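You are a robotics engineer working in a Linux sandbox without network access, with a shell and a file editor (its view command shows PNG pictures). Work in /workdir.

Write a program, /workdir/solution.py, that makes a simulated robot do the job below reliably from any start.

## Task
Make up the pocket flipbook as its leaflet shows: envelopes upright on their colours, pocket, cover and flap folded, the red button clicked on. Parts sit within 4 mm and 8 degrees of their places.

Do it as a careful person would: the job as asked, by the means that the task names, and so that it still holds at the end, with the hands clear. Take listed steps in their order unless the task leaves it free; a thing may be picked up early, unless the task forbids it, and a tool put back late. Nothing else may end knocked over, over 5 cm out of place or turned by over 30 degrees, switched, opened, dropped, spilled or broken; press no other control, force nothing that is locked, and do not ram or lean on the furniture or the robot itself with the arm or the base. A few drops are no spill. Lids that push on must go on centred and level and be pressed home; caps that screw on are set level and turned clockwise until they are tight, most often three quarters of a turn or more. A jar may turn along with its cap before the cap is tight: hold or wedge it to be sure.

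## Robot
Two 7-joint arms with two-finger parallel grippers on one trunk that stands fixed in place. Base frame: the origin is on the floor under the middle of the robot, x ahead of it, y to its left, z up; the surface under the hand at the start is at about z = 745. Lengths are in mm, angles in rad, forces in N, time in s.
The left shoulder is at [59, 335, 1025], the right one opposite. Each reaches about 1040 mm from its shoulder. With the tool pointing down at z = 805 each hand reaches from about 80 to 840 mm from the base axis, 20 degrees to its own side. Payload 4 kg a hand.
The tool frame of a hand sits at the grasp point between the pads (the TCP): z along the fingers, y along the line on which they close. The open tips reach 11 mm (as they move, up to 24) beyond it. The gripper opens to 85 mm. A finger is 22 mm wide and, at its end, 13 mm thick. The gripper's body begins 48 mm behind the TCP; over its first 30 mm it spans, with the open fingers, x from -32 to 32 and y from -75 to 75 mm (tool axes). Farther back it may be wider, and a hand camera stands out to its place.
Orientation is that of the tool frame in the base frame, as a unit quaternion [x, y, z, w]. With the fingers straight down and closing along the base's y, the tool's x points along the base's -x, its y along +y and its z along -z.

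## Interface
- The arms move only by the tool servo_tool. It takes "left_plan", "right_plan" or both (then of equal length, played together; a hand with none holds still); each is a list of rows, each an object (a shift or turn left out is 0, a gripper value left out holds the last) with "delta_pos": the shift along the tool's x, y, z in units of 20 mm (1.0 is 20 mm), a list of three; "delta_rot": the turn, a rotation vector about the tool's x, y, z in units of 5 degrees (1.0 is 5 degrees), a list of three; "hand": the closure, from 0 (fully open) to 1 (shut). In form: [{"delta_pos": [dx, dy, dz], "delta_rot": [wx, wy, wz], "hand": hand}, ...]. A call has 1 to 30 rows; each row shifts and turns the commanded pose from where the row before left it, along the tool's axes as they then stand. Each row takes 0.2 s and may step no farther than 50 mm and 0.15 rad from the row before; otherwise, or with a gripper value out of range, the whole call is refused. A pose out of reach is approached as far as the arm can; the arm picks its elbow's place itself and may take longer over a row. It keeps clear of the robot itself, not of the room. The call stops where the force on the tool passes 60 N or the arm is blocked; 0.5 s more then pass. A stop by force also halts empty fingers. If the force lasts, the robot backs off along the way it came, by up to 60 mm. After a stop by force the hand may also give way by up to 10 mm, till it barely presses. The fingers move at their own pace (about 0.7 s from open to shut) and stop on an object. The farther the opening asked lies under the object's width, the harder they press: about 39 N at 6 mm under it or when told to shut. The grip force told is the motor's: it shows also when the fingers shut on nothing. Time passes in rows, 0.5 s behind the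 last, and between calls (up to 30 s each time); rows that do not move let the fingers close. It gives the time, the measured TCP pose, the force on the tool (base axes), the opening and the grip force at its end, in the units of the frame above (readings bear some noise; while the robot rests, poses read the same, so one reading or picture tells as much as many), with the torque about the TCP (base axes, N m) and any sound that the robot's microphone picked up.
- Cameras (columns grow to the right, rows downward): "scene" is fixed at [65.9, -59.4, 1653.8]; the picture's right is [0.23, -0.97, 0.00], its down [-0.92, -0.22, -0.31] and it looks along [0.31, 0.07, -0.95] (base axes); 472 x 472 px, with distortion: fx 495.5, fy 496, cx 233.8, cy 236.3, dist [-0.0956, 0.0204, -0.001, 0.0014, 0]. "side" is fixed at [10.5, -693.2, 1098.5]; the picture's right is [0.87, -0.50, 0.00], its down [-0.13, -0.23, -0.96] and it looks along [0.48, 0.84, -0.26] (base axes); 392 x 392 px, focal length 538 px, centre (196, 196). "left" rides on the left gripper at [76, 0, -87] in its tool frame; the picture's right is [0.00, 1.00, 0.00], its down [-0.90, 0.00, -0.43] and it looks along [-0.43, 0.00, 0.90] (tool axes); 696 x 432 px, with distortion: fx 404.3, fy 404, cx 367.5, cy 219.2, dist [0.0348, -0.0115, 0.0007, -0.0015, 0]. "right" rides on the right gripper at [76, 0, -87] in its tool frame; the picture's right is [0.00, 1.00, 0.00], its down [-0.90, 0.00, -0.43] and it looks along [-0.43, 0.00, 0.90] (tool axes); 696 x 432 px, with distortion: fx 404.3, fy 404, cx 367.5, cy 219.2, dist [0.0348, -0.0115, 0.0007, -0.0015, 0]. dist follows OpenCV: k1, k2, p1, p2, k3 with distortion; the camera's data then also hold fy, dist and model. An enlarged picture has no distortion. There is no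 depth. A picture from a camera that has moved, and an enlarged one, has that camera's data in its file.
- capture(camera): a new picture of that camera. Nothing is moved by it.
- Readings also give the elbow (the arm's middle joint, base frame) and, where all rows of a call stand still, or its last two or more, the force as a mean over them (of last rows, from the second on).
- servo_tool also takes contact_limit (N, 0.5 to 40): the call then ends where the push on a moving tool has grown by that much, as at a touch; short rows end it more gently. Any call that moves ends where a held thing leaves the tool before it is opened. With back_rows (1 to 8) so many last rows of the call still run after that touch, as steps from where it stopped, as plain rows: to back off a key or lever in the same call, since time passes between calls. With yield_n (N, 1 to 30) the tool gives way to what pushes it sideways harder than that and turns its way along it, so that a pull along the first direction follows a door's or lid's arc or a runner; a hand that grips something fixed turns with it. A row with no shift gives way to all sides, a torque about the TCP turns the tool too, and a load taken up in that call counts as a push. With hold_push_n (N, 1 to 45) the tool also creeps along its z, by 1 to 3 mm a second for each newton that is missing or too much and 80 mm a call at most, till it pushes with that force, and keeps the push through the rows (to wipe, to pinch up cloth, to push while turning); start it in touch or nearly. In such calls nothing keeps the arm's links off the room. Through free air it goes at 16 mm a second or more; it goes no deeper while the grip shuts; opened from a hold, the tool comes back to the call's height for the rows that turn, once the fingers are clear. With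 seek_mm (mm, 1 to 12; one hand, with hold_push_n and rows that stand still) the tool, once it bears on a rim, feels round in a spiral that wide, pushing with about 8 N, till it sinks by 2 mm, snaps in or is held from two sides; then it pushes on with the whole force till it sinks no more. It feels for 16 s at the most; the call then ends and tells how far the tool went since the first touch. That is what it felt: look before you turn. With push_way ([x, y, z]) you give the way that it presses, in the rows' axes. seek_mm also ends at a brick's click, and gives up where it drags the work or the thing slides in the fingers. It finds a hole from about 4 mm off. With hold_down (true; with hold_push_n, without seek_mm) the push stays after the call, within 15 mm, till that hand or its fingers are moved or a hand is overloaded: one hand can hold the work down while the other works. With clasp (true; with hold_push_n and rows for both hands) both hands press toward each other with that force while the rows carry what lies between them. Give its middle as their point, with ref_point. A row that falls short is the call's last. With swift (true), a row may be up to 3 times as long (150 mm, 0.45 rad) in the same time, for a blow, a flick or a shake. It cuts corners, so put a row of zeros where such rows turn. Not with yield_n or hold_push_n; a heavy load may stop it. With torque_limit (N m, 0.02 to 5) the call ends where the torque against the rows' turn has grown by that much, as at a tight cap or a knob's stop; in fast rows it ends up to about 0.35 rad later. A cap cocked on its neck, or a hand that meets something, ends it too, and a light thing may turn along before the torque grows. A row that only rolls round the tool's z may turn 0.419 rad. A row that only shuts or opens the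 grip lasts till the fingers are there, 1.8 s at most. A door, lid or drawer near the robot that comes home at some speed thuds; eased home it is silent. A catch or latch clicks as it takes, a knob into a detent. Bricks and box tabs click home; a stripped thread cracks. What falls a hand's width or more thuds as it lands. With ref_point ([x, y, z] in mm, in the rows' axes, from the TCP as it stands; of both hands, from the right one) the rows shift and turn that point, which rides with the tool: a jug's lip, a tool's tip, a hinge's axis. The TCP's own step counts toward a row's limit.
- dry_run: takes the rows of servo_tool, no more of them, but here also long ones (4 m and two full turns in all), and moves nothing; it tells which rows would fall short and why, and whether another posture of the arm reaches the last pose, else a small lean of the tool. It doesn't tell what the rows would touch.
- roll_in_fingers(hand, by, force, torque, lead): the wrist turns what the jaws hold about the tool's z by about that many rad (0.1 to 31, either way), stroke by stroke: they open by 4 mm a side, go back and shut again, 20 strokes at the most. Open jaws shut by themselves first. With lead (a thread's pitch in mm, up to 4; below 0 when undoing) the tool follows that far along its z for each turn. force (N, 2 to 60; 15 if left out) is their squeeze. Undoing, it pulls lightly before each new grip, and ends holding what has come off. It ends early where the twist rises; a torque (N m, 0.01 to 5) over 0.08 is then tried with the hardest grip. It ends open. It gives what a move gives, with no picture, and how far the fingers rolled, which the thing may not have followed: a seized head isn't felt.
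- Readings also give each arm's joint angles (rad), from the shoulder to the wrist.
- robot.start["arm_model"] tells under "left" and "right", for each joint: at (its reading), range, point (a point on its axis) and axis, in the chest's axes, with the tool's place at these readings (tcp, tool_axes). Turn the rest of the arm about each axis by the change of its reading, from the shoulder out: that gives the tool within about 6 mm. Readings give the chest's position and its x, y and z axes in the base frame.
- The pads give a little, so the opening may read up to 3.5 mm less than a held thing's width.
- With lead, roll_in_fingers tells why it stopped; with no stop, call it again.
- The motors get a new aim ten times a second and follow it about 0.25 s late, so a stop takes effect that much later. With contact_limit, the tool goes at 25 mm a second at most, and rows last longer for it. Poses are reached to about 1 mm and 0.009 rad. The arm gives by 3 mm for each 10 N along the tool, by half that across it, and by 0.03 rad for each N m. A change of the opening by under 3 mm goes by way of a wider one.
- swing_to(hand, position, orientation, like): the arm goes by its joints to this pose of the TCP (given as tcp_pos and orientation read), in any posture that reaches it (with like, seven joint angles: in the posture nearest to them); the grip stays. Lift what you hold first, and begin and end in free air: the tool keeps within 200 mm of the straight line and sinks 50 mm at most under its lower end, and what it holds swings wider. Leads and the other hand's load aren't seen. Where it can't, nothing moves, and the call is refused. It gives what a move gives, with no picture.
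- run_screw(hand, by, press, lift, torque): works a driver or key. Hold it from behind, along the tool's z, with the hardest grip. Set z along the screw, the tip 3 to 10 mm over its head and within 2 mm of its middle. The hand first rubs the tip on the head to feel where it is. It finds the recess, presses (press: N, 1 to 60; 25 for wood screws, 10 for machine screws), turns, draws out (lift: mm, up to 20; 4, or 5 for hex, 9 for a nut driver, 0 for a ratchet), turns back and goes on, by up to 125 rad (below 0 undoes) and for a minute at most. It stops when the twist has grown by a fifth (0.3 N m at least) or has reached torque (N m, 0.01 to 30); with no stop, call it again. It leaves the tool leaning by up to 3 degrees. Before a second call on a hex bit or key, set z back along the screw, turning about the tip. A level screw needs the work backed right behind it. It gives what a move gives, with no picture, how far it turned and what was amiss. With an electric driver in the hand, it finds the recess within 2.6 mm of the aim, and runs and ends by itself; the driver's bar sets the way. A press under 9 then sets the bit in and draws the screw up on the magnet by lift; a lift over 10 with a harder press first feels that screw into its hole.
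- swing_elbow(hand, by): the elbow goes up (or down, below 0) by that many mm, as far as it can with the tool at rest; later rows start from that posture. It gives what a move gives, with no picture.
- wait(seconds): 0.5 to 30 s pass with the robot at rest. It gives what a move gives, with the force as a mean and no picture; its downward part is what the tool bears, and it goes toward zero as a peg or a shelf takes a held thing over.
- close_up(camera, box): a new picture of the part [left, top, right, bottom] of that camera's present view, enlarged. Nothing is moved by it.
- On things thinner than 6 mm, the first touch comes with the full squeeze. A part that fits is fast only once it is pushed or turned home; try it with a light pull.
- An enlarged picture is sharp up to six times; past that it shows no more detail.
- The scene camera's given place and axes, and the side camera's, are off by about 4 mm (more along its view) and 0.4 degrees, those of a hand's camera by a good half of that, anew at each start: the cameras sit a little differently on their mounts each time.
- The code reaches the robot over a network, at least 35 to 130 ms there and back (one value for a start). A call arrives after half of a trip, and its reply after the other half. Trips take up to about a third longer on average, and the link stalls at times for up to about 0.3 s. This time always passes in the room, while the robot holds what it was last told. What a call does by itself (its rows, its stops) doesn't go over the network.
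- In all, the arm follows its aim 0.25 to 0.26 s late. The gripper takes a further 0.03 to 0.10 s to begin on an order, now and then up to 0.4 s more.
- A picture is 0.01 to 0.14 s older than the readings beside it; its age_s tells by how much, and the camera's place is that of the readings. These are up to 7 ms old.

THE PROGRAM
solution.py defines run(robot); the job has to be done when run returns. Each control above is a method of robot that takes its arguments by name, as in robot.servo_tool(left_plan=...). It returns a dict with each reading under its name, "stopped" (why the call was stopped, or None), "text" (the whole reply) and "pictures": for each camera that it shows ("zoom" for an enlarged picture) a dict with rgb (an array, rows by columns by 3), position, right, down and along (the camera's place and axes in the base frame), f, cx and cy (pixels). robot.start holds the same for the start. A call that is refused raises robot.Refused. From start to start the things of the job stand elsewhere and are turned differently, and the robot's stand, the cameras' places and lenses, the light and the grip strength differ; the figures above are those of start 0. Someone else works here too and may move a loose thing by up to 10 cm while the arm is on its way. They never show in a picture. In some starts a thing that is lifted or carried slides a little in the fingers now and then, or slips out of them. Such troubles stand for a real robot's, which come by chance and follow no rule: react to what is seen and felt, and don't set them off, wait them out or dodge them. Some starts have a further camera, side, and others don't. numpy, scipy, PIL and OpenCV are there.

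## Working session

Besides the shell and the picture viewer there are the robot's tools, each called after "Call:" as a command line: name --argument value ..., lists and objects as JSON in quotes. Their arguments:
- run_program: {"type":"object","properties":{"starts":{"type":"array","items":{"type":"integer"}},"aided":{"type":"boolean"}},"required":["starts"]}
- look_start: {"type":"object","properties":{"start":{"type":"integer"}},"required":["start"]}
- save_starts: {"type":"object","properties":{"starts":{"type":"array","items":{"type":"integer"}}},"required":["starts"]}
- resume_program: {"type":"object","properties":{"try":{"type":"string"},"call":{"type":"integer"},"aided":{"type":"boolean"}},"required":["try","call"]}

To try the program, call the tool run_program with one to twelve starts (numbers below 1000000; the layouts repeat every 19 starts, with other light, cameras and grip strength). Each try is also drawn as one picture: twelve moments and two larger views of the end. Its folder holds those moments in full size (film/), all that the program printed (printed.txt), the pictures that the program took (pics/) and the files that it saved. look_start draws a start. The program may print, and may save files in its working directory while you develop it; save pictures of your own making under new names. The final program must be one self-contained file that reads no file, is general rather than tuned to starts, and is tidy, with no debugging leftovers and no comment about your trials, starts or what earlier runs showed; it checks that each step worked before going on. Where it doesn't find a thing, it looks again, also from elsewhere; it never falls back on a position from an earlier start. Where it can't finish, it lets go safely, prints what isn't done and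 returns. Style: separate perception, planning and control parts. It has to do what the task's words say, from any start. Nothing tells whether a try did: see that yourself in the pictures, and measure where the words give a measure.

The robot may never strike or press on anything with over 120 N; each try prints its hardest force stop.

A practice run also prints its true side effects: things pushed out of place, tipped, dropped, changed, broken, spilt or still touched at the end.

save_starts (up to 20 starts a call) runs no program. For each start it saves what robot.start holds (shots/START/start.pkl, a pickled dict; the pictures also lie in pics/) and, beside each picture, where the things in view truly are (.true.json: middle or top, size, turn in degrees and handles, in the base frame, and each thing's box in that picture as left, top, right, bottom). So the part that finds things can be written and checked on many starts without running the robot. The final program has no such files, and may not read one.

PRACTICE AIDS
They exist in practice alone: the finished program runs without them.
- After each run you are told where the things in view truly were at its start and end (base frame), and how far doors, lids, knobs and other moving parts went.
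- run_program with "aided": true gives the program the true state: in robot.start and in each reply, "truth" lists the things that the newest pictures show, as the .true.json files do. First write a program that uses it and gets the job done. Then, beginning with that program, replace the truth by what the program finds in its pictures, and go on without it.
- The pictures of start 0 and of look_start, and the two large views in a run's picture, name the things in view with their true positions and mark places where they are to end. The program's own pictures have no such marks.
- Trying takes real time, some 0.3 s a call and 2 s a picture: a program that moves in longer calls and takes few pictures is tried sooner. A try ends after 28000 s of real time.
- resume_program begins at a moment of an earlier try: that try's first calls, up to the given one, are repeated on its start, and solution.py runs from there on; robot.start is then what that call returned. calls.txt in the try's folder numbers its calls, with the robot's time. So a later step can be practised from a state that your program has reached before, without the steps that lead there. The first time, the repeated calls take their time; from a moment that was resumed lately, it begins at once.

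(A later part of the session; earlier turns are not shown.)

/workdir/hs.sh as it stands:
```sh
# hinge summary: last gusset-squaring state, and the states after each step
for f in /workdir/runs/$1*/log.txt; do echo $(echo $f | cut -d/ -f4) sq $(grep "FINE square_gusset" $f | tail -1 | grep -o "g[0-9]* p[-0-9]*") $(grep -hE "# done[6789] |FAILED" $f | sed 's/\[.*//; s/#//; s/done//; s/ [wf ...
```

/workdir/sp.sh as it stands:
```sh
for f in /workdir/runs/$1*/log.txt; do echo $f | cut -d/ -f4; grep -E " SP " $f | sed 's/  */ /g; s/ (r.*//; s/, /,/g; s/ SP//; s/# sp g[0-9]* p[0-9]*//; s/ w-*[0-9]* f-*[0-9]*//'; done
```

Call:
run_program --starts '[146,147,148,149,150,151,152,153]' --aided true

```text
start 146: the program ran to its end; ended at 714 s after 355 calls; force stops 0; side effects: none; picture: runs/088_start146/film.png
truly, at the start (base frame, mm): scored flipbook middle [381.0, -88.0, 755.0], turned -74.0 degrees; hook-backed envelope middle [397.0, 87.0, 759.0], turned -91.0 degrees; hook-backed envelope middle [322.0, -283.0, 759.0], turned -106.0 degrees; hook-backed envelope middle [405.0, -306.0, 759.0], turned -106.0 degrees; hook-backed envelope middle [311.0, 88.0, 759.0], turned -91.0 degrees; closure button middle [279.0, -41.0, 751.0], turned -109.0 degrees; scored flipbook cover middle [355.0, 1.0, 751.0], turned to 6.9 degrees (shut 90.0, open 0.0); pocket flipbook leaflet middle [626.0, -107.0, 878.0], turned -87.0 degrees; envelope rest middle [354.0, 87.0, 751.0], turned -1.0 degrees; scored flipbook spine middle [368.0, -43.0, 746.0], turned to -0.0 degrees (shut 90.0, open 0.0); tall fir half middle [531.0, 210.0, 797.0], turned -90.0 degrees; snowy roof middle [372.0, 198.0, 775.0], turned -90.0 degrees; window wall middle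 [469.0, 230.0, 780.0], turned -90.0 degrees; scored flipbook wing middle [395.0, -135.0, 746.0], turned to -0.0 degrees (shut 90.0, open 0.0); scored flipbook closure flap middle [401.0, -156.0, 752.0], turned to 22.0 degrees (shut 90.0, open 0.0); scored flipbook gusset middle [321.0, -106.0, 746.0], turned to -0.0 degrees (shut 90.0, open 0.0)
truly, at the end (base frame, mm): scored flipbook middle [414.0, -92.0, 755.0], turned -94.0 degrees; hook-backed envelope middle [446.0, -92.0, 753.0], turned 86.0 degrees; hook-backed envelope middle [384.0, -89.0, 753.0], turned 86.0 degrees; hook-backed envelope middle [444.0, -92.0, 748.0], turned -94.0 degrees; hook-backed envelope middle [384.0, -90.0, 748.0], turned -94.0 degrees; closure button middle [413.0, -111.0, 764.0], turned 82.0 degrees; village base middle [300.0, 430.0, 754.0], turned -90.0 degrees; door wall middle [469.0, 398.0, 796.0], turned -90.0 degrees; window wall middle [469.0, 482.0, 790.0], turned -90.0 degrees; short fir half middle [469.0, 314.0, 785.0], turned -90.0 degrees; envelope rest middle [364.0, -295.0, 751.0], turned -16.0 degrees; gable wall middle [531.0, 462.0, 796.0], turned -90.0 degrees; window wall middle [531.0, 378.0, 790.0], turned -90.0 degrees; card holder middle [500.0, 430.0, 752.0], turned -90.0 degrees; gable wall middle [531.0, 294.0, 806.0], turned -90.0 degrees; tall fir half middle [531.0, 546.0, 796.0], turned -90.0 degrees
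truly, parts that move: scored flipbook cover turns from 90 (shut) to 0 (open) degrees: 6.9 at the start, 2.9 to 98.5 on the way, 87.2 at the end; scored flipbook spine turns from 90 (shut) to 0 (open) degrees: -0 at the start, -3.2 to 99.9 on the way, 92.5 at the end; scored flipbook wing turns from 90 (shut) to 0 (open) degrees: -0 at the start, -1.8 to 103.6 on the way, 82.5 at the end; scored flipbook closure flap turns from 90 (shut) to 0 (open) degrees: 22 at the start, -0.1 to 98.9 on the way, 96.5 at the end; scored flipbook gusset turns from 90 (shut) to 0 (open) degrees: -0 at the start, -0 to 81.5 on the way, 73.2 at the end; scored flipbook pocket turns from 90 (shut) to 0 (open) degrees: 20 at the start, 19.7 to 106.9 on the way, 105.4 at the end
ALL DONE 355 713.3

start 147: the program ran to its end; ended at 596 s after 317 calls; force stops 0; side effects: none; picture: runs/088_start147/film.png
truly, at the start (base frame, mm): scored flipbook middle [382.0, -55.0, 755.0], turned -86.0 degrees; hook-backed envelope middle [420.0, 162.0, 759.0], turned -96.0 degrees; hook-backed envelope middle [269.0, -161.0, 759.0], turned -114.0 degrees; hook-backed envelope middle [347.0, -196.0, 759.0], turned -114.0 degrees; hook-backed envelope middle [335.0, 170.0, 759.0], turned -96.0 degrees; closure button middle [237.0, 56.0, 751.0], turned -135.0 degrees; envelope rest middle [377.0, 166.0, 751.0], turned -6.0 degrees; scored flipbook closure flap middle [387.0, -125.0, 752.0], turned to 22.0 degrees (shut 90.0, open 0.0); scored flipbook cover middle [376.0, 38.0, 751.0], turned to 6.9 degrees (shut 90.0, open 0.0); snowy roof middle [372.0, 298.0, 775.0], turned -90.0 degrees; tall fir half middle [531.0, 310.0, 797.0], turned -90.0 degrees; scored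 flipbook wing middle [386.0, -103.0, 746.0], turned to -0.0 degrees (shut 90.0, open 0.0); window wall middle [469.0, 330.0, 780.0], turned -90.0 degrees; pocket flipbook leaflet middle [661.0, -1.0, 878.0], turned -102.0 degrees; envelope rest middle [308.0, -179.0, 751.0], turned -24.0 degrees; scored flipbook spine middle [379.0, -7.0, 746.0], turned to -0.0 degrees (shut 90.0, open 0.0)
truly, at the end (base frame, mm): scored flipbook middle [383.0, -51.0, 755.0], turned -86.0 degrees; hook-backed envelope middle [415.0, -48.0, 753.0], turned 94.0 degrees; hook-backed envelope middle [352.0, -53.0, 753.0], turned 93.0 degrees; hook-backed envelope middle [414.0, -49.0, 748.0], turned -86.0 degrees; hook-backed envelope middle [353.0, -54.0, 748.0], turned -86.0 degrees; closure button middle [384.0, -70.0, 764.0], turned 139.0 degrees; short fir half middle [469.0, 414.0, 785.0], turned -90.0 degrees; door wall middle [469.0, 498.0, 796.0], turned -90.0 degrees; snowy roof middle [372.0, 298.0, 775.0], turned -90.0 degrees; village base middle [300.0, 530.0, 754.0], turned -90.0 degrees; window wall middle [469.0, 330.0, 780.0], turned -90.0 degrees; battery tea light middle [270.0, 305.0, 763.0], turned -90.0 degrees; gable wall middle [531.0, 394.0, 806.0], turned -90.0 degrees; window wall middle [531.0, 478.0, 790.0], turned -90.0 degrees; tall fir half middle [531.0, 310.0, 797.0], turned -90.0 degrees; card holder middle [500.0, 530.0, 752.0], turned -90.0 degrees
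truly, parts that move: scored flipbook closure flap turns from 90 (shut) to 0 (open) degrees: 22 at the start, -0.2 to 98.9 on the way, 96.8 at the end; scored flipbook cover turns from 90 (shut) to 0 (open) degrees: 6.9 at the start, 2.8 to 98.4 on the way, 89.3 at the end; scored flipbook wing turns from 90 (shut) to 0 (open) degrees: -0 at the start, -1.6 to 104.8 on the way, 82.1 at the end; scored flipbook spine turns from 90 (shut) to 0 (open) degrees: -0 at the start, -3.2 to 99.9 on the way, 90.5 at the end; scored flipbook gusset turns from 90 (shut) to 0 (open) degrees: -0 at the start, -0 to 103.4 on the way, 99.7 at the end; scored flipbook pocket turns from 90 (shut) to 0 (open) degrees: 20 at the start, 8.7 to 93.6 on the way, 79.1 at the end
ALL DONE 317 595.8

start 148: the program ran to its end; ended at 645 s after 321 calls; force stops 0; side effects: none; picture: runs/088_start148/film.png
truly, at the start (base frame, mm): scored flipbook middle [430.0, -76.0, 755.0], turned -97.0 degrees; hook-backed envelope middle [520.0, 108.0, 759.0], turned -87.0 degrees; hook-backed envelope middle [309.0, -249.0, 759.0], turned -97.0 degrees; hook-backed envelope middle [394.0, -259.0, 759.0], turned -97.0 degrees; hook-backed envelope middle [434.0, 103.0, 759.0], turned -87.0 degrees; closure button middle [529.0, -309.0, 751.0], turned 77.0 degrees; tall fir half middle [581.0, 210.0, 797.0], turned -90.0 degrees; window wall middle [519.0, 230.0, 780.0], turned -90.0 degrees; envelope rest middle [477.0, 105.0, 751.0], turned 3.0 degrees; snowy roof middle [422.0, 198.0, 775.0], turned -90.0 degrees; gable wall middle [581.0, 294.0, 806.0], turned -90.0 degrees; envelope rest middle [352.0, -254.0, 751.0], turned -7.0 degrees; pocket flipbook leaflet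 middle [670.0, -72.0, 878.0], turned -91.0 degrees; scored flipbook cover middle [442.0, 16.0, 751.0], turned to 6.9 degrees (shut 90.0, open 0.0); short fir half middle [519.0, 314.0, 785.0], turned -90.0 degrees; scored flipbook closure flap middle [421.0, -146.0, 752.0], turned to 22.0 degrees (shut 90.0, open 0.0)
truly, at the end (base frame, mm): scored flipbook middle [432.0, -91.0, 755.0], turned -96.0 degrees; hook-backed envelope middle [464.0, -93.0, 753.0], turned 84.0 degrees; hook-backed envelope middle [401.0, -86.0, 753.0], turned 83.0 degrees; hook-backed envelope middle [464.0, -93.0, 748.0], turned -96.0 degrees; hook-backed envelope middle [403.0, -87.0, 748.0], turned -96.0 degrees; closure button middle [430.0, -109.0, 764.0], turned 130.0 degrees; village base middle [350.0, 430.0, 754.0], turned -90.0 degrees; envelope rest middle [352.0, -254.0, 751.0], turned -7.0 degrees; card holder middle [550.0, 430.0, 752.0], turned -90.0 degrees; battery tea light middle [320.0, 205.0, 763.0], turned -90.0 degrees; snowy roof middle [422.0, 198.0, 775.0], turned -90.0 degrees; window wall middle [519.0, 230.0, 780.0], turned -90.0 degrees; tall fir half middle [581.0, 210.0, 797.0], turned -90.0 degrees; scored flipbook wing middle [427.0, -133.0, 751.0], turned to 87.9 degrees (shut 90.0, open 0.0); scored flipbook closure flap middle [429.0, -116.0, 757.0], turned to 91.1 degrees (shut 90.0, open 0.0); scored flipbook pocket middle [386.0, -97.0, 751.0], turned to 97.0 degrees (shut 90.0, open 0.0)
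truly, parts that move: scored flipbook cover turns from 90 (shut) to 0 (open) degrees: 6.9 at the start, 2.9 to 91.2 on the way, 86.7 at the end; scored flipbook closure flap turns from 90 (shut) to 0 (open) degrees: 22 at the start, -0.2 to 93 on the way, 91.1 at the end; scored flipbook wing turns from 90 (shut) to 0 (open) degrees: -0 at the start, -1.8 to 103.8 on the way, 87.9 at the end; scored flipbook spine turns from 90 (shut) to 0 (open) degrees: -0 at the start, -3.2 to 99.9 on the way, 93 at the end; scored flipbook gusset turns from 90 (shut) to 0 (open) degrees: -0 at the start, -0 to 85.7 on the way, 81.7 at the end; scored flipbook pocket turns from 90 (shut) to 0 (open) degrees: 20 at the start, 19.6 to 98.9 on the way, 97 at the end
ALL DONE 321 644.3

start 149: the program ran to its end; ended at 581 s after 323 calls; force stops 0; side effects: none; picture: runs/088_start149/film.png
truly, at the start (base frame, mm): scored flipbook middle [429.0, -41.0, 755.0], turned -100.0 degrees; hook-backed envelope middle [398.0, 151.0, 759.0], turned -88.0 degrees; hook-backed envelope middle [331.0, -211.0, 759.0], turned -110.0 degrees; hook-backed envelope middle [412.0, -240.0, 759.0], turned -110.0 degrees; hook-backed envelope middle [312.0, 148.0, 759.0], turned -88.0 degrees; closure button middle [368.0, -125.0, 751.0], turned 73.0 degrees; tall fir half middle [581.0, 260.0, 797.0], turned -90.0 degrees; envelope rest middle [371.0, -226.0, 751.0], turned -20.0 degrees; window wall middle [519.0, 280.0, 780.0], turned -90.0 degrees; snowy roof middle [422.0, 248.0, 775.0], turned -90.0 degrees; pocket flipbook leaflet middle [629.0, -63.0, 878.0], turned -86.0 degrees; scored flipbook closure flap middle [417.0, -110.0, 752.0], turned to 22.0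 degrees (shut 90.0, open 0.0); scored flipbook cover middle [444.0, 51.0, 751.0], turned to 6.9 degrees (shut 90.0, open 0.0); gable wall middle [581.0, 344.0, 806.0], turned -90.0 degrees; scored flipbook wing middle [420.0, -89.0, 746.0], turned to -0.0 degrees (shut 90.0, open 0.0); scored flipbook spine middle [437.0, 6.0, 746.0], turned to -0.0 degrees (shut 90.0, open 0.0)
truly, at the end (base frame, mm): scored flipbook middle [428.0, -43.0, 755.0], turned -100.0 degrees; hook-backed envelope middle [459.0, -47.0, 753.0], turned 80.0 degrees; hook-backed envelope middle [398.0, -37.0, 753.0], turned 81.0 degrees; hook-backed envelope middle [459.0, -49.0, 748.0], turned -100.0 degrees; hook-backed envelope middle [399.0, -39.0, 748.0], turned -100.0 degrees; closure button middle [425.0, -62.0, 764.0], turned 4.0 degrees; village base middle [350.0, 480.0, 754.0], turned -90.0 degrees; door wall middle [519.0, 448.0, 796.0], turned -90.0 degrees; short fir half middle [519.0, 364.0, 785.0], turned -90.0 degrees; window wall middle [519.0, 532.0, 790.0], turned -90.0 degrees; battery tea light middle [320.0, 255.0, 763.0], turned -90.0 degrees; snowy roof middle [422.0, 248.0, 775.0], turned -90.0 degrees; window wall middle [581.0, 428.0, 790.0], turned -90.0 degrees; window wall middle [519.0, 280.0, 780.0], turned -90.0 degrees; envelope rest middle [371.0, -226.0, 751.0], turned -20.0 degrees; gable wall middle [581.0, 344.0, 806.0], turned -90.0 degrees
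truly, parts that move: scored flipbook closure flap turns from 90 (shut) to 0 (open) degrees: 22 at the start, -0.2 to 93.9 on the way, 90 at the end; scored flipbook cover turns from 90 (shut) to 0 (open) degrees: 6.9 at the start, 2.9 to 93.3 on the way, 85.5 at the end; scored flipbook wing turns from 90 (shut) to 0 (open) degrees: -0 at the start, -2 to 98 on the way, 89.1 at the end; scored flipbook spine turns from 90 (shut) to 0 (open) degrees: -0 at the start, -3.2 to 99.9 on the way, 94.2 at the end; scored flipbook gusset turns from 90 (shut) to 0 (open) degrees: -0 at the start, -0 to 88.3 on the way, 84.8 at the end; scored flipbook pocket turns from 90 (shut) to 0 (open) degrees: 20 at the start, 16.7 to 96.4 on the way, 93.9 at the end
ALL DONE 323 580.9

start 150: the program ran to its end; ended at 553 s after 310 calls; force stops 0; side effects: none; picture: runs/088_start150/film.png
truly, at the start (base frame, mm): scored flipbook middle [437.0, -16.0, 755.0], turned -104.0 degrees; hook-backed envelope middle [440.0, 177.0, 759.0], turned -70.0 degrees; hook-backed envelope middle [452.0, -202.0, 759.0], turned -75.0 degrees; hook-backed envelope middle [535.0, -180.0, 759.0], turned -75.0 degrees; hook-backed envelope middle [360.0, 147.0, 759.0], turned -70.0 degrees; closure button middle [317.0, -11.0, 751.0], turned 150.0 degrees; scored flipbook cover middle [459.0, 75.0, 751.0], turned to 6.9 degrees (shut 90.0, open 0.0); envelope rest middle [493.0, -191.0, 751.0], turned 15.0 degrees; envelope rest middle [400.0, 162.0, 751.0], turned 20.0 degrees; snowy roof middle [472.0, 298.0, 775.0], turned -90.0 degrees; pocket flipbook leaflet middle [710.0, 7.0, 878.0], turned -88.0 degrees; scored flipbook spine middle [448.0, 31.0, 746.0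], turned to -0.0 degrees (shut 90.0, open 0.0); window wall middle [569.0, 330.0, 780.0], turned -90.0 degrees; tall fir half middle [631.0, 310.0, 797.0], turned -90.0 degrees; scored flipbook closure flap middle [420.0, -84.0, 752.0], turned to 22.0 degrees (shut 90.0, open 0.0); scored flipbook wing middle [425.0, -63.0, 746.0], turned to -0.0 degrees (shut 90.0, open 0.0)
truly, at the end (base frame, mm): scored flipbook middle [436.0, -18.0, 755.0], turned -103.0 degrees; hook-backed envelope middle [467.0, -24.0, 753.0], turned 77.0 degrees; hook-backed envelope middle [406.0, -10.0, 753.0], turned 77.0 degrees; hook-backed envelope middle [466.0, -25.0, 748.0], turned -104.0 degrees; hook-backed envelope middle [406.0, -11.0, 748.0], turned -104.0 degrees; closure button middle [431.0, -36.0, 764.0], turned 106.0 degrees; village base middle [400.0, 530.0, 754.0], turned -90.0 degrees; battery tea light middle [370.0, 305.0, 763.0], turned -90.0 degrees; snowy roof middle [472.0, 298.0, 775.0], turned -90.0 degrees; short fir half middle [569.0, 414.0, 785.0], turned -90.0 degrees; door wall middle [569.0, 498.0, 796.0], turned -90.0 degrees; window wall middle [569.0, 330.0, 780.0], turned -90.0 degrees; window wall middle [569.0, 582.0, 790.0], turned -90.0 degrees; gable wall middle [631.0, 394.0, 806.0], turned -90.0 degrees; window wall middle [631.0, 478.0, 790.0], turned -90.0 degrees; envelope rest middle [400.0, 162.0, 751.0], turned 20.0 degrees
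truly, parts that move: scored flipbook cover turns from 90 (shut) to 0 (open) degrees: 6.9 at the start, 2.9 to 86.5 on the way, 80.4 at the end; scored flipbook spine turns from 90 (shut) to 0 (open) degrees: -0 at the start, -3.2 to 100.1 on the way, 99.3 at the end; scored flipbook closure flap turns from 90 (shut) to 0 (open) degrees: 22 at the start, -0.2 to 98.9 on the way, 96.7 at the end; scored flipbook wing turns from 90 (shut) to 0 (open) degrees: -0 at the start, -1.9 to 96.6 on the way, 82.3 at the end; scored flipbook gusset turns from 90 (shut) to 0 (open) degrees: -0 at the start, -0 to 83.9 on the way, 76.5 at the end; scored flipbook pocket turns from 90 (shut) to 0 (open) degrees: 20 at the start, 20 to 103.5 on the way, 102.3 at the end
ALL DONE 310 552.3

start 151: the program ran to its end; ended at 565 s after 322 calls; force stops 0; side effects: none; picture: runs/088_start151/film.png
truly, at the start (base frame, mm): scored flipbook middle [354.0, -19.0, 755.0], turned -94.0 degrees; hook-backed envelope middle [424.0, 174.0, 759.0], turned -109.0 degrees; hook-backed envelope middle [359.0, -179.0, 759.0], turned -101.0 degrees; hook-backed envelope middle [444.0, -196.0, 759.0], turned -101.0 degrees; hook-backed envelope middle [342.0, 201.0, 759.0], turned -109.0 degrees; closure button middle [248.0, -142.0, 751.0], turned -127.0 degrees; tall fir half middle [531.0, 310.0, 797.0], turned -90.0 degrees; pocket flipbook leaflet middle [639.0, -14.0, 878.0], turned -90.0 degrees; window wall middle [469.0, 330.0, 780.0], turned -90.0 degrees; envelope rest middle [383.0, 188.0, 751.0], turned -19.0 degrees; envelope rest middle [402.0, -188.0, 751.0], turned -11.0 degrees; snowy roof middle [372.0, 298.0, 775.0], turned -90.0 degrees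; gable wall middle [531.0, 394.0, 806.0], turned -90.0 degrees; scored flipbook cover middle [359.0, 74.0, 751.0], turned to 6.9 degrees (shut 90.0, open 0.0); scored flipbook spine middle [357.0, 29.0, 746.0], turned to -0.0 degrees (shut 90.0, open 0.0); short fir half middle [469.0, 414.0, 785.0], turned -90.0 degrees
truly, at the end (base frame, mm): scored flipbook middle [355.0, -19.0, 755.0], turned -93.0 degrees; hook-backed envelope middle [388.0, -21.0, 753.0], turned 87.0 degrees; hook-backed envelope middle [326.0, -17.0, 753.0], turned 87.0 degrees; hook-backed envelope middle [387.0, -22.0, 748.0], turned -94.0 degrees; hook-backed envelope middle [325.0, -16.0, 748.0], turned -94.0 degrees; closure button middle [354.0, -38.0, 764.0], turned -130.0 degrees; door wall middle [469.0, 498.0, 796.0], turned -90.0 degrees; short fir half middle [469.0, 414.0, 785.0], turned -90.0 degrees; snowy roof middle [372.0, 298.0, 775.0], turned -90.0 degrees; village base middle [300.0, 530.0, 754.0], turned -90.0 degrees; window wall middle [469.0, 330.0, 780.0], turned -90.0 degrees; gable wall middle [531.0, 394.0, 806.0], turned -90.0 degrees; battery tea light middle [270.0, 305.0, 763.0], turned -90.0 degrees; window wall middle [531.0, 478.0, 790.0], turned -90.0 degrees; tall fir half middle [531.0, 310.0, 797.0], turned -90.0 degrees; card holder middle [500.0, 530.0, 752.0], turned -90.0 degrees
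truly, parts that move: scored flipbook cover turns from 90 (shut) to 0 (open) degrees: 6.9 at the start, 2.9 to 98.2 on the way, 82.6 at the end; scored flipbook spine turns from 90 (shut) to 0 (open) degrees: -0 at the start, -3.2 to 99.9 on the way, 97.1 at the end; scored flipbook gusset turns from 90 (shut) to 0 (open) degrees: -0 at the start, -0 to 82.1 on the way, 72.9 at the end; scored flipbook pocket turns from 90 (shut) to 0 (open) degrees: 20 at the start, 20 to 106.9 on the way, 105.6 at the end; scored flipbook wing turns from 90 (shut) to 0 (open) degrees: -0 at the start, -2 to 98 on the way, 88.2 at the end; scored flipbook closure flap turns from 90 (shut) to 0 (open) degrees: 22 at the start, -0.2 to 93.8 on the way, 90.9 at the end
ALL DONE 322 564.4

start 152: the program ran to its end; ended at 554 s after 320 calls; force stops 0; side effects: none; picture: runs/088_start152/film.png
truly, at the start (base frame, mm): scored flipbook middle [326.0, 0.0, 755.0], turned -69.0 degrees; hook-backed envelope middle [450.0, 196.0, 759.0], turned -83.0 degrees; hook-backed envelope middle [347.0, -198.0, 759.0], turned -85.0 degrees; hook-backed envelope middle [432.0, -190.0, 759.0], turned -85.0 degrees; hook-backed envelope middle [365.0, 186.0, 759.0], turned -83.0 degrees; closure button middle [485.0, 4.0, 751.0], turned -83.0 degrees; tall fir half middle [531.0, 310.0, 797.0], turned -90.0 degrees; window wall middle [469.0, 330.0, 780.0], turned -90.0 degrees; gable wall middle [531.0, 394.0, 806.0], turned -90.0 degrees; snowy roof middle [372.0, 298.0, 775.0], turned -90.0 degrees; envelope rest middle [407.0, 191.0, 751.0], turned 7.0 degrees; short fir half middle [469.0, 414.0, 785.0], turned -90.0 degrees; envelope rest middle [390.0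, -194.0, 751.0], turned 5.0 degrees; pocket flipbook leaflet middle [636.0, 41.0, 878.0], turned -89.0 degrees; window wall middle [531.0, 478.0, 790.0], turned -90.0 degrees; door wall middle [469.0, 498.0, 796.0], turned -90.0 degrees
truly, at the end (base frame, mm): scored flipbook middle [349.0, -14.0, 755.0], turned -77.0 degrees; hook-backed envelope middle [378.0, -5.0, 753.0], turned 103.0 degrees; hook-backed envelope middle [318.0, -18.0, 753.0], turned 102.0 degrees; hook-backed envelope middle [379.0, -7.0, 748.0], turned -77.0 degrees; hook-backed envelope middle [318.0, -21.0, 748.0], turned -77.0 degrees; closure button middle [353.0, -32.0, 764.0], turned -26.0 degrees; door wall middle [469.0, 498.0, 796.0], turned -90.0 degrees; short fir half middle [469.0, 414.0, 785.0], turned -90.0 degrees; snowy roof middle [372.0, 298.0, 775.0], turned -90.0 degrees; village base middle [300.0, 530.0, 754.0], turned -90.0 degrees; window wall middle [469.0, 330.0, 780.0], turned -90.0 degrees; gable wall middle [531.0, 394.0, 806.0], turned -90.0 degrees; battery tea light middle [270.0, 305.0, 763.0], turned -90.0 degrees; window wall middle [531.0, 478.0, 790.0], turned -90.0 degrees; tall fir half middle [531.0, 310.0, 797.0], turned -90.0 degrees; card holder middle [500.0, 530.0, 752.0], turned -90.0 degrees
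truly, parts that move: scored flipbook spine turns from 90 (shut) to 0 (open) degrees: -0 at the start, -3.2 to 99.9 on the way, 90.2 at the end; scored flipbook cover turns from 90 (shut) to 0 (open) degrees: 6.9 at the start, 2.9 to 104.8 on the way, 89.5 at the end; scored flipbook gusset turns from 90 (shut) to 0 (open) degrees: -0 at the start, -0 to 88.5 on the way, 85.1 at the end; scored flipbook pocket turns from 90 (shut) to 0 (open) degrees: 20 at the start, 17.6 to 97 on the way, 93.7 at the end; scored flipbook wing turns from 90 (shut) to 0 (open) degrees: -0 at the start, -1.8 to 103.5 on the way, 85.2 at the end; scored flipbook closure flap turns from 90 (shut) to 0 (open) degrees: 22 at the start, -0.3 to 96.1 on the way, 93.8 at the end
ALL DONE 320 554.2

start 153: the program ran to its end; ended at 624 s after 338 calls; force stops 0; side effects: none; picture: runs/088_start153/film.png
truly, at the start (base frame, mm): scored flipbook middle [380.0, -39.0, 755.0], turned -78.0 degrees; hook-backed envelope middle [354.0, 173.0, 759.0], turned -82.0 degrees; hook-backed envelope middle [367.0, -174.0, 759.0], turned -81.0 degrees; hook-backed envelope middle [452.0, -160.0, 759.0], turned -81.0 degrees; hook-backed envelope middle [269.0, 162.0, 759.0], turned -82.0 degrees; closure button middle [488.0, -29.0, 751.0], turned -103.0 degrees; tall fir half middle [531.0, 310.0, 797.0], turned -90.0 degrees; window wall middle [469.0, 330.0, 780.0], turned -90.0 degrees; gable wall middle [531.0, 394.0, 806.0], turned -90.0 degrees; snowy roof middle [372.0, 298.0, 775.0], turned -90.0 degrees; pocket flipbook leaflet middle [643.0, 15.0, 878.0], turned -89.0 degrees; envelope rest middle [409.0, -167.0, 751.0], turned 9.0 degrees; short fir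 half middle [469.0, 414.0, 785.0], turned -90.0 degrees; envelope rest middle [312.0, 168.0, 751.0], turned 8.0 degrees; scored flipbook closure flap middle [395.0, -108.0, 752.0], turned to 22.0 degrees (shut 90.0, open 0.0); scored flipbook cover middle [362.0, 52.0, 751.0], turned to 6.9 degrees (shut 90.0, open 0.0)
truly, at the end (base frame, mm): scored flipbook middle [377.0, -31.0, 755.0], turned -85.0 degrees; hook-backed envelope middle [410.0, -28.0, 753.0], turned 94.0 degrees; hook-backed envelope middle [347.0, -32.0, 753.0], turned 95.0 degrees; hook-backed envelope middle [407.0, -29.0, 748.0], turned -86.0 degrees; hook-backed envelope middle [346.0, -34.0, 748.0], turned -85.0 degrees; closure button middle [379.0, -50.0, 764.0], turned -157.0 degrees; door wall middle [469.0, 498.0, 796.0], turned -90.0 degrees; short fir half middle [469.0, 414.0, 785.0], turned -90.0 degrees; snowy roof middle [372.0, 298.0, 775.0], turned -90.0 degrees; village base middle [300.0, 530.0, 754.0], turned -90.0 degrees; window wall middle [469.0, 330.0, 780.0], turned -90.0 degrees; gable wall middle [531.0, 394.0, 806.0], turned -90.0 degrees; battery tea light middle [270.0, 305.0, 763.0], turned -90.0 degrees; window wall middle [531.0, 478.0, 790.0], turned -90.0 degrees; tall fir half middle [531.0, 310.0, 797.0], turned -90.0 degrees; card holder middle [500.0, 530.0, 752.0], turned -90.0 degrees
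truly, parts that move: scored flipbook closure flap turns from 90 (shut) to 0 (open) degrees: 22 at the start, -0.1 to 90.4 on the way, 87.7 at the end; scored flipbook cover turns from 90 (shut) to 0 (open) degrees: 6.9 at the start, 2.9 to 99 on the way, 89.8 at the end; scored flipbook spine turns from 90 (shut) to 0 (open) degrees: -0 at the start, -3.2 to 99.8 on the way, 89.9 at the end; scored flipbook gusset turns from 90 (shut) to 0 (open) degrees: -0 at the start, -0 to 88.7 on the way, 85.2 at the end; scored flipbook pocket turns from 90 (shut) to 0 (open) degrees: 20 at the start, 16.9 to 97.3 on the way, 93.6 at the end; scored flipbook wing turns from 90 (shut) to 0 (open) degrees: -0 at the start, -1.9 to 105.1 on the way, 91.4 at the end
ALL DONE 338 623.7
```

```bash
cd /workdir; sh sp.sh 088 | cut -c1-110 | grep -v "^ rub" | awk '/start/{print; next} {print}' | grep -vE "root \[-4[89]|root \[-50" | head -70; sh hs.sh 088; cat exp_fine.py; for s in 146 147 151; do grep -E "square_gusset" runs/088_start$s/log.txt; done
```

```text
088_start146
 bend_spine root [-46.1,29.9,9.7] F [-1.2,-2.2,-1.4]  s68 c33 [0.3 0.6 0. ] 0.6 0
 bend_spine root [-44.1,30.0,10.3] F [-2.8,-2.5,-1.6]  s81 c20 [0.3 0.6 0. ] 0.6 0
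 bend_spine root [-42.6,30.0,10.5] F [-1.4,-1.6,0.2]  s91 c11 [0.3 0.6 0. ] 0.6 0
 bend_spine root [-47.5,29.9,9.2] F [-1.3,-2.3,1.6]  s57 c42 [0.3 0.6 0. ] 0.6 0
 land tip [-14.8,42.0,14.7] F [-0.5,0.7,1.0]  s80 c92 [3.3 0.8 0. ] 0.6 0
 press tip [-14.6,42.8,10.1] F [-2.1,-1.0,7.3]  s82 c98 [3.3 0.8 0. ] 0.6 0
088_start147
 bend_spine root [-45.3,29.3,8.8] F [-1.0,-2.0,-2.7]  s73 c28 [0.8 0.4 0. ] -0.4 0
 bend_spine root [-43.1,29.2,9.1] F [-1.7,-1.8,-1.2]  s84 c17 [0.8 0.4 0. ] -0.4 0
 bend_spine root [-43.1,29.2,9.1] F [-1.2,-2.2,-1.2]  s84 c17 [0.8 0.4 0. ] -0.4 0
 bend_spine root [-42.4,29.4,9.0] F [-1.6,-3.2,-1.0]  s90 c12 [0.8 0.4 0. ] -0.4 0
 land tip [-16.2,40.9,11.0] F [-0.7,0.8,1.6]  s82 c98 [0.9 1.4 0. ] -0.4 0
 press tip [-15.9,40.9,10.1] F [-0.9,-0.4,7.1]  s83 c98 [0.9 1.4 0. ] -0.4 0
088_start148
 bend_spine root [-45.3,28.9,8.6] F [-1.8,-2.8,-0.2]  s80 c21 [-0.5 -0.3 0. ] -0.6 0
 bend_spine root [-43.7,28.9,8.8] F [-2.5,-4.1,0.0]  s90 c11 [-0.5 -0.3 0. ] -0.6 0
 bend_spine root [-41.9,28.9,8.3] F [-2.5,-2.7,0.0]  s98 c3 [-0.5 -0.3 0. ] -0.6 0
 land tip [-15.6,41.5,11.0] F [0.4,0.4,1.5]  s99 c82 [0.3 1.8 0. ] 0.4 0
 press tip [-15.2,41.6,10.2] F [-1.2,-1.0,7.7]  s100 c80 [0.3 1.8 0. ] 0.4 0
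088_start149
 bend_spine root [-46.7,30.3,8.6] F [-1.9,0.2,-0.6]  s66 c36 [-0.2 0.7 0. ] 0.2 0
 bend_spine root [-43.7,30.3,9.5] F [-2.1,2.1,0.3]  s82 c19 [-0.2 0.7 0. ] 0.2 0
 bend_spine root [-42.7,30.1,9.6] F [-2.3,1.1,-0.3]  s90 c11 [-0.2 0.7 0. ] 0.2 0
 land tip [-16.3,42.3,14.3] F [-1.5,0.7,0.7]  s84 c88 [ 2.1 -1. 0. ] 0.2 0
 press tip [-14.6,43.0,10.3] F [-1.8,-1.1,6.9]  s87 c93 [1.9 0. 0. ] 0.2 0
088_start150
 bend_spine root [-45.3,30.1,7.9] F [-1.9,0.8,-1.5]  s80 c20 [-0.6 -0.2 0. ] -0.2 0
 bend_spine root [-43.5,30.1,8.0] F [-1.7,-0.3,-3.0]  s90 c11 [-0.6 -0.2 0. ] -0.2 0
 bend_spine root [-42.7,30.1,8.1] F [-3.0,0.4,-4.2]  s96 c6 [-0.6 -0.2 0. ] -0.2 0
 land tip [-15.3,42.8,11.0] F [0.8,-0.0,0.8]  s94 c86 [ 1.9 -1.6 0. ] 0.8 0
 press tip [-14.8,43.0,10.2] F [-0.0,-0.4,7.1]  s96 c84 [ 1.9 -1.6 0. ] 0.8 0
088_start151
 bend_spine root [-45.1,29.7,8.9] F [-2.2,-2.2,-1.6]  s71 c30 [ 1.5 -0.1 0. ] 0.4 0
 bend_spine root [-43.3,29.7,9.2] F [-1.7,-2.5,-2.6]  s81 c20 [ 1.5 -0.1 0. ] 0.4 0
 bend_spine root [-42.8,29.7,9.3] F [-2.1,-1.7,-3.8]  s83 c18 [ 1.5 -0.1 0. ] 0.4 0
 bend_spine root [-42.6,29.9,9.5] F [-1.9,-2.2,-3.7]  s85 c16 [1.4 0.9 0. ] 0.4 0
 bend_spine root [-47.7,29.8,7.8] F [1.1,-1.4,-2.9]  s55 c42 [1.4 0.9 0. ] 0.4 0
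 land tip [-15.4,42.9,15.3] F [0.2,-0.1,1.2]  s72 c98 [1.4 0.9 0. ] 0.4 0
 press tip [-15.2,42.7,14.6] F [-0.9,-1.9,6.1]  s74 c97 [1.4 0.9 0. ] 0.4 0
 press tip [-13.2,42.4,11.4] F [0.1,-0.6,0.5]  s83 c96 [1.4 0.9 0. ] 0.4 0
 press tip [-12.1,42.2,10.2] F [-3.2,-0.8,8.3]  s90 c91 [1.4 0.9 0. ] 0.4 0
088_start152
 bend_spine root [-45.9,30.3,8.6] F [-2.7,1.8,-1.0]  s65 c37 [0.8 0.3 0. ] 0.3 0
 bend_spine root [-43.7,30.2,9.1] F [-1.0,-0.3,0.0]  s78 c23 [0.8 0.3 0. ] 0.3 0
 bend_spine root [-42.6,30.2,9.2] F [-2.0,-0.4,2.0]  s83 c18 [0.8 0.3 0. ] 0.3 0
 land tip [-18.2,42.8,15.0] F [-0.2,-0.6,0.3]  s66 c105 [-0. 1.5 0. ] 0.3 0
 press tip [-17.8,42.5,14.1] F [-0.4,1.2,6.6]  s68 c102 [-0. 1.5 0. ] -0.7 0
 press tip [-16.7,42.7,14.2] F [-2.5,1.6,7.9]  s74 c97 [-0. 1.5 0. ] -0.7 0
 press tip [-13.4,42.2,10.3] F [-1.6,0.4,6.2]  s89 c91 [-0. 1.5 0. ] -0.7 0
088_start153
 bend_spine root [-45.7,29.0,8.9] F [-0.9,-0.5,-3.0]  s72 c29 [ 0.4 -0.2 0. ] 0.5 0
 bend_spine root [-44.0,29.2,9.1] F [-2.1,0.5,-2.3]  s82 c19 [ 0.4 -0.2 0. ] 0.5 0
 bend_spine root [-42.4,29.4,9.6] F [-2.3,0.8,-3.2]  s90 c11 [ 0.4 -0.2 0. ] 0.5 0
 bend_spine root [-47.8,29.7,7.7] F [0.7,-1.5,-0.8]  s56 c42 [ 0.4 -0.2 0. ] 0.5 0
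 land tip [-16.3,43.2,14.7] F [-0.3,-0.6,2.8]  s76 c95 [ 3.4 -0.4 0. ] 0.5 0
 press tip [-15.1,44.1,10.5] F [-1.6,-1.1,6.7]  s81 c99 [ 3.4 -0.4 0. ] 0.5 0
088_start146 sq 6 g78 p103 7 g73 p106 s89 c91 f-0 8 g73 p106 s93 c87 w82 f99 9 g73 p106 s93 c88 w82 f99
088_start147 sq 6 g97 p84 7 g100 p80 s86 c95 f-0 8 g100 p80 s88 c93 w85 f96 9 g100 p80 s91 c90 w82 f99
088_start148 sq 6 g83 p98 7 g82 p98 s90 c91 f-0 8 g82 p98 s92 c89 w89 f92 9 g82 p98 s93 c87 w88 f93
088_start149 sq 6 g86 p95 7 g85 p95 s92 c89 f-0 8 g85 p95 s95 c85 w88 f93 9 g85 p95 s94 c86 w89 f92
088_start150 sq 6 g81 p100 7 g76 p103 s95 c85 f-0 8 g76 p103 s100 c80 w83 f98 9 g77 p103 s100 c80 w82 f99
088_start151 sq 6 g78 p103 7 g73 p106 s95 c85 f-0 8 g73 p107 s98 c82 w88 f94 9 g73 p107 s98 c82 w88 f93
088_start152 sq 6 g86 p96 7 g85 p95 s88 c92 f-0 8 g85 p95 s90 c90 w86 f96 9 g85 p95 s91 c90 w85 f96
088_start153 sq 6 g85 p96 7 g85 p94 s88 c92 f-0 8 g85 p95 s90 c90 w91 f90 296 TAKE FAILED button 1 9 g85 p95 s90 c90 w91 f90

import sys
FINE = ('square_gusset', 'rub', 'land')
_play = Arm.play
def play(self, rows, **k):
    r = _play(self, rows, **k); f = sys._getframe(1); names = []
    while f: names.append(f.f_code.co_name); f = f.f_back
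    hit = [n for n in names if n in FINE]
    if hit:
        o = J.left if self is J.right else J.right
        builtins.print('  FINE', hit[0], self.name[0], np.round(J.book.local(self.tip), 2).tolist(), 'other', np.round(J.book.local(o.pos)[:2], 2).tolist(), 'F', np.round(self.force @ J.book.rot, 1).tolist(), end=' ', file=LOG)
        info('fine', r=60)
    return r
Arm.play = play
 223 square_gusset<sweep_pocket r touch True [ 33.4 -79.4   0.6] F [ 0. -0. -0.] w0.0/28
 224 square_gusset<sweep_pocket r press  [ 33.8 -71.    0.5] F [-0. -6.  2.] w0.0/27
 225 square_gusset<sweep_pocket r press  [ 34.4 -70.4   1.5] F [ 1. -6. -1.] w0.0/28
 226 square_gusset<sweep_pocket r press  [ 34.3 -69.    3.3] F [ 1. -5.  2.] w0.0/28
 171 square_gusset<sweep_pocket r touch True [ 33.  -78.4   0.6] F [ 1. -0. -0.] w0.0/23
 172 square_gusset<sweep_pocket r press  [ 32.8 -71.5   0.5] F [-1. -7.  2.] w0.0/23
 173 square_gusset<sweep_pocket r press  [ 33.3 -71.    1.8] F [-0. -6. -0.] w0.0/24
 174 square_gusset<sweep_pocket r press  [ 33.3 -68.8   3.8] F [ 1. -4.  2.] w0.0/23
 176 square_gusset<sweep_pocket r touch True [ 32.5 -79.    0.5] F [-0.  0.  1.] w0.3/22
 177 square_gusset<sweep_pocket r press  [ 32.7 -71.3   0.7] F [ 2. -7.  0.] w0.3/22
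 178 square_gusset<sweep_pocket r press  [ 32.9 -71.4   1.4] F [ 2. -6. -1.] w0.3/22
 179 square_gusset<sweep_pocket r press  [ 32.9 -69.8   3.5] F [ 0. -5. -0.] w0.3/22
 180 square_gusset<sweep_pocket r press  [ 33.  -69.3   4.2] F [-0. -4. -1.] w0.3/22
```

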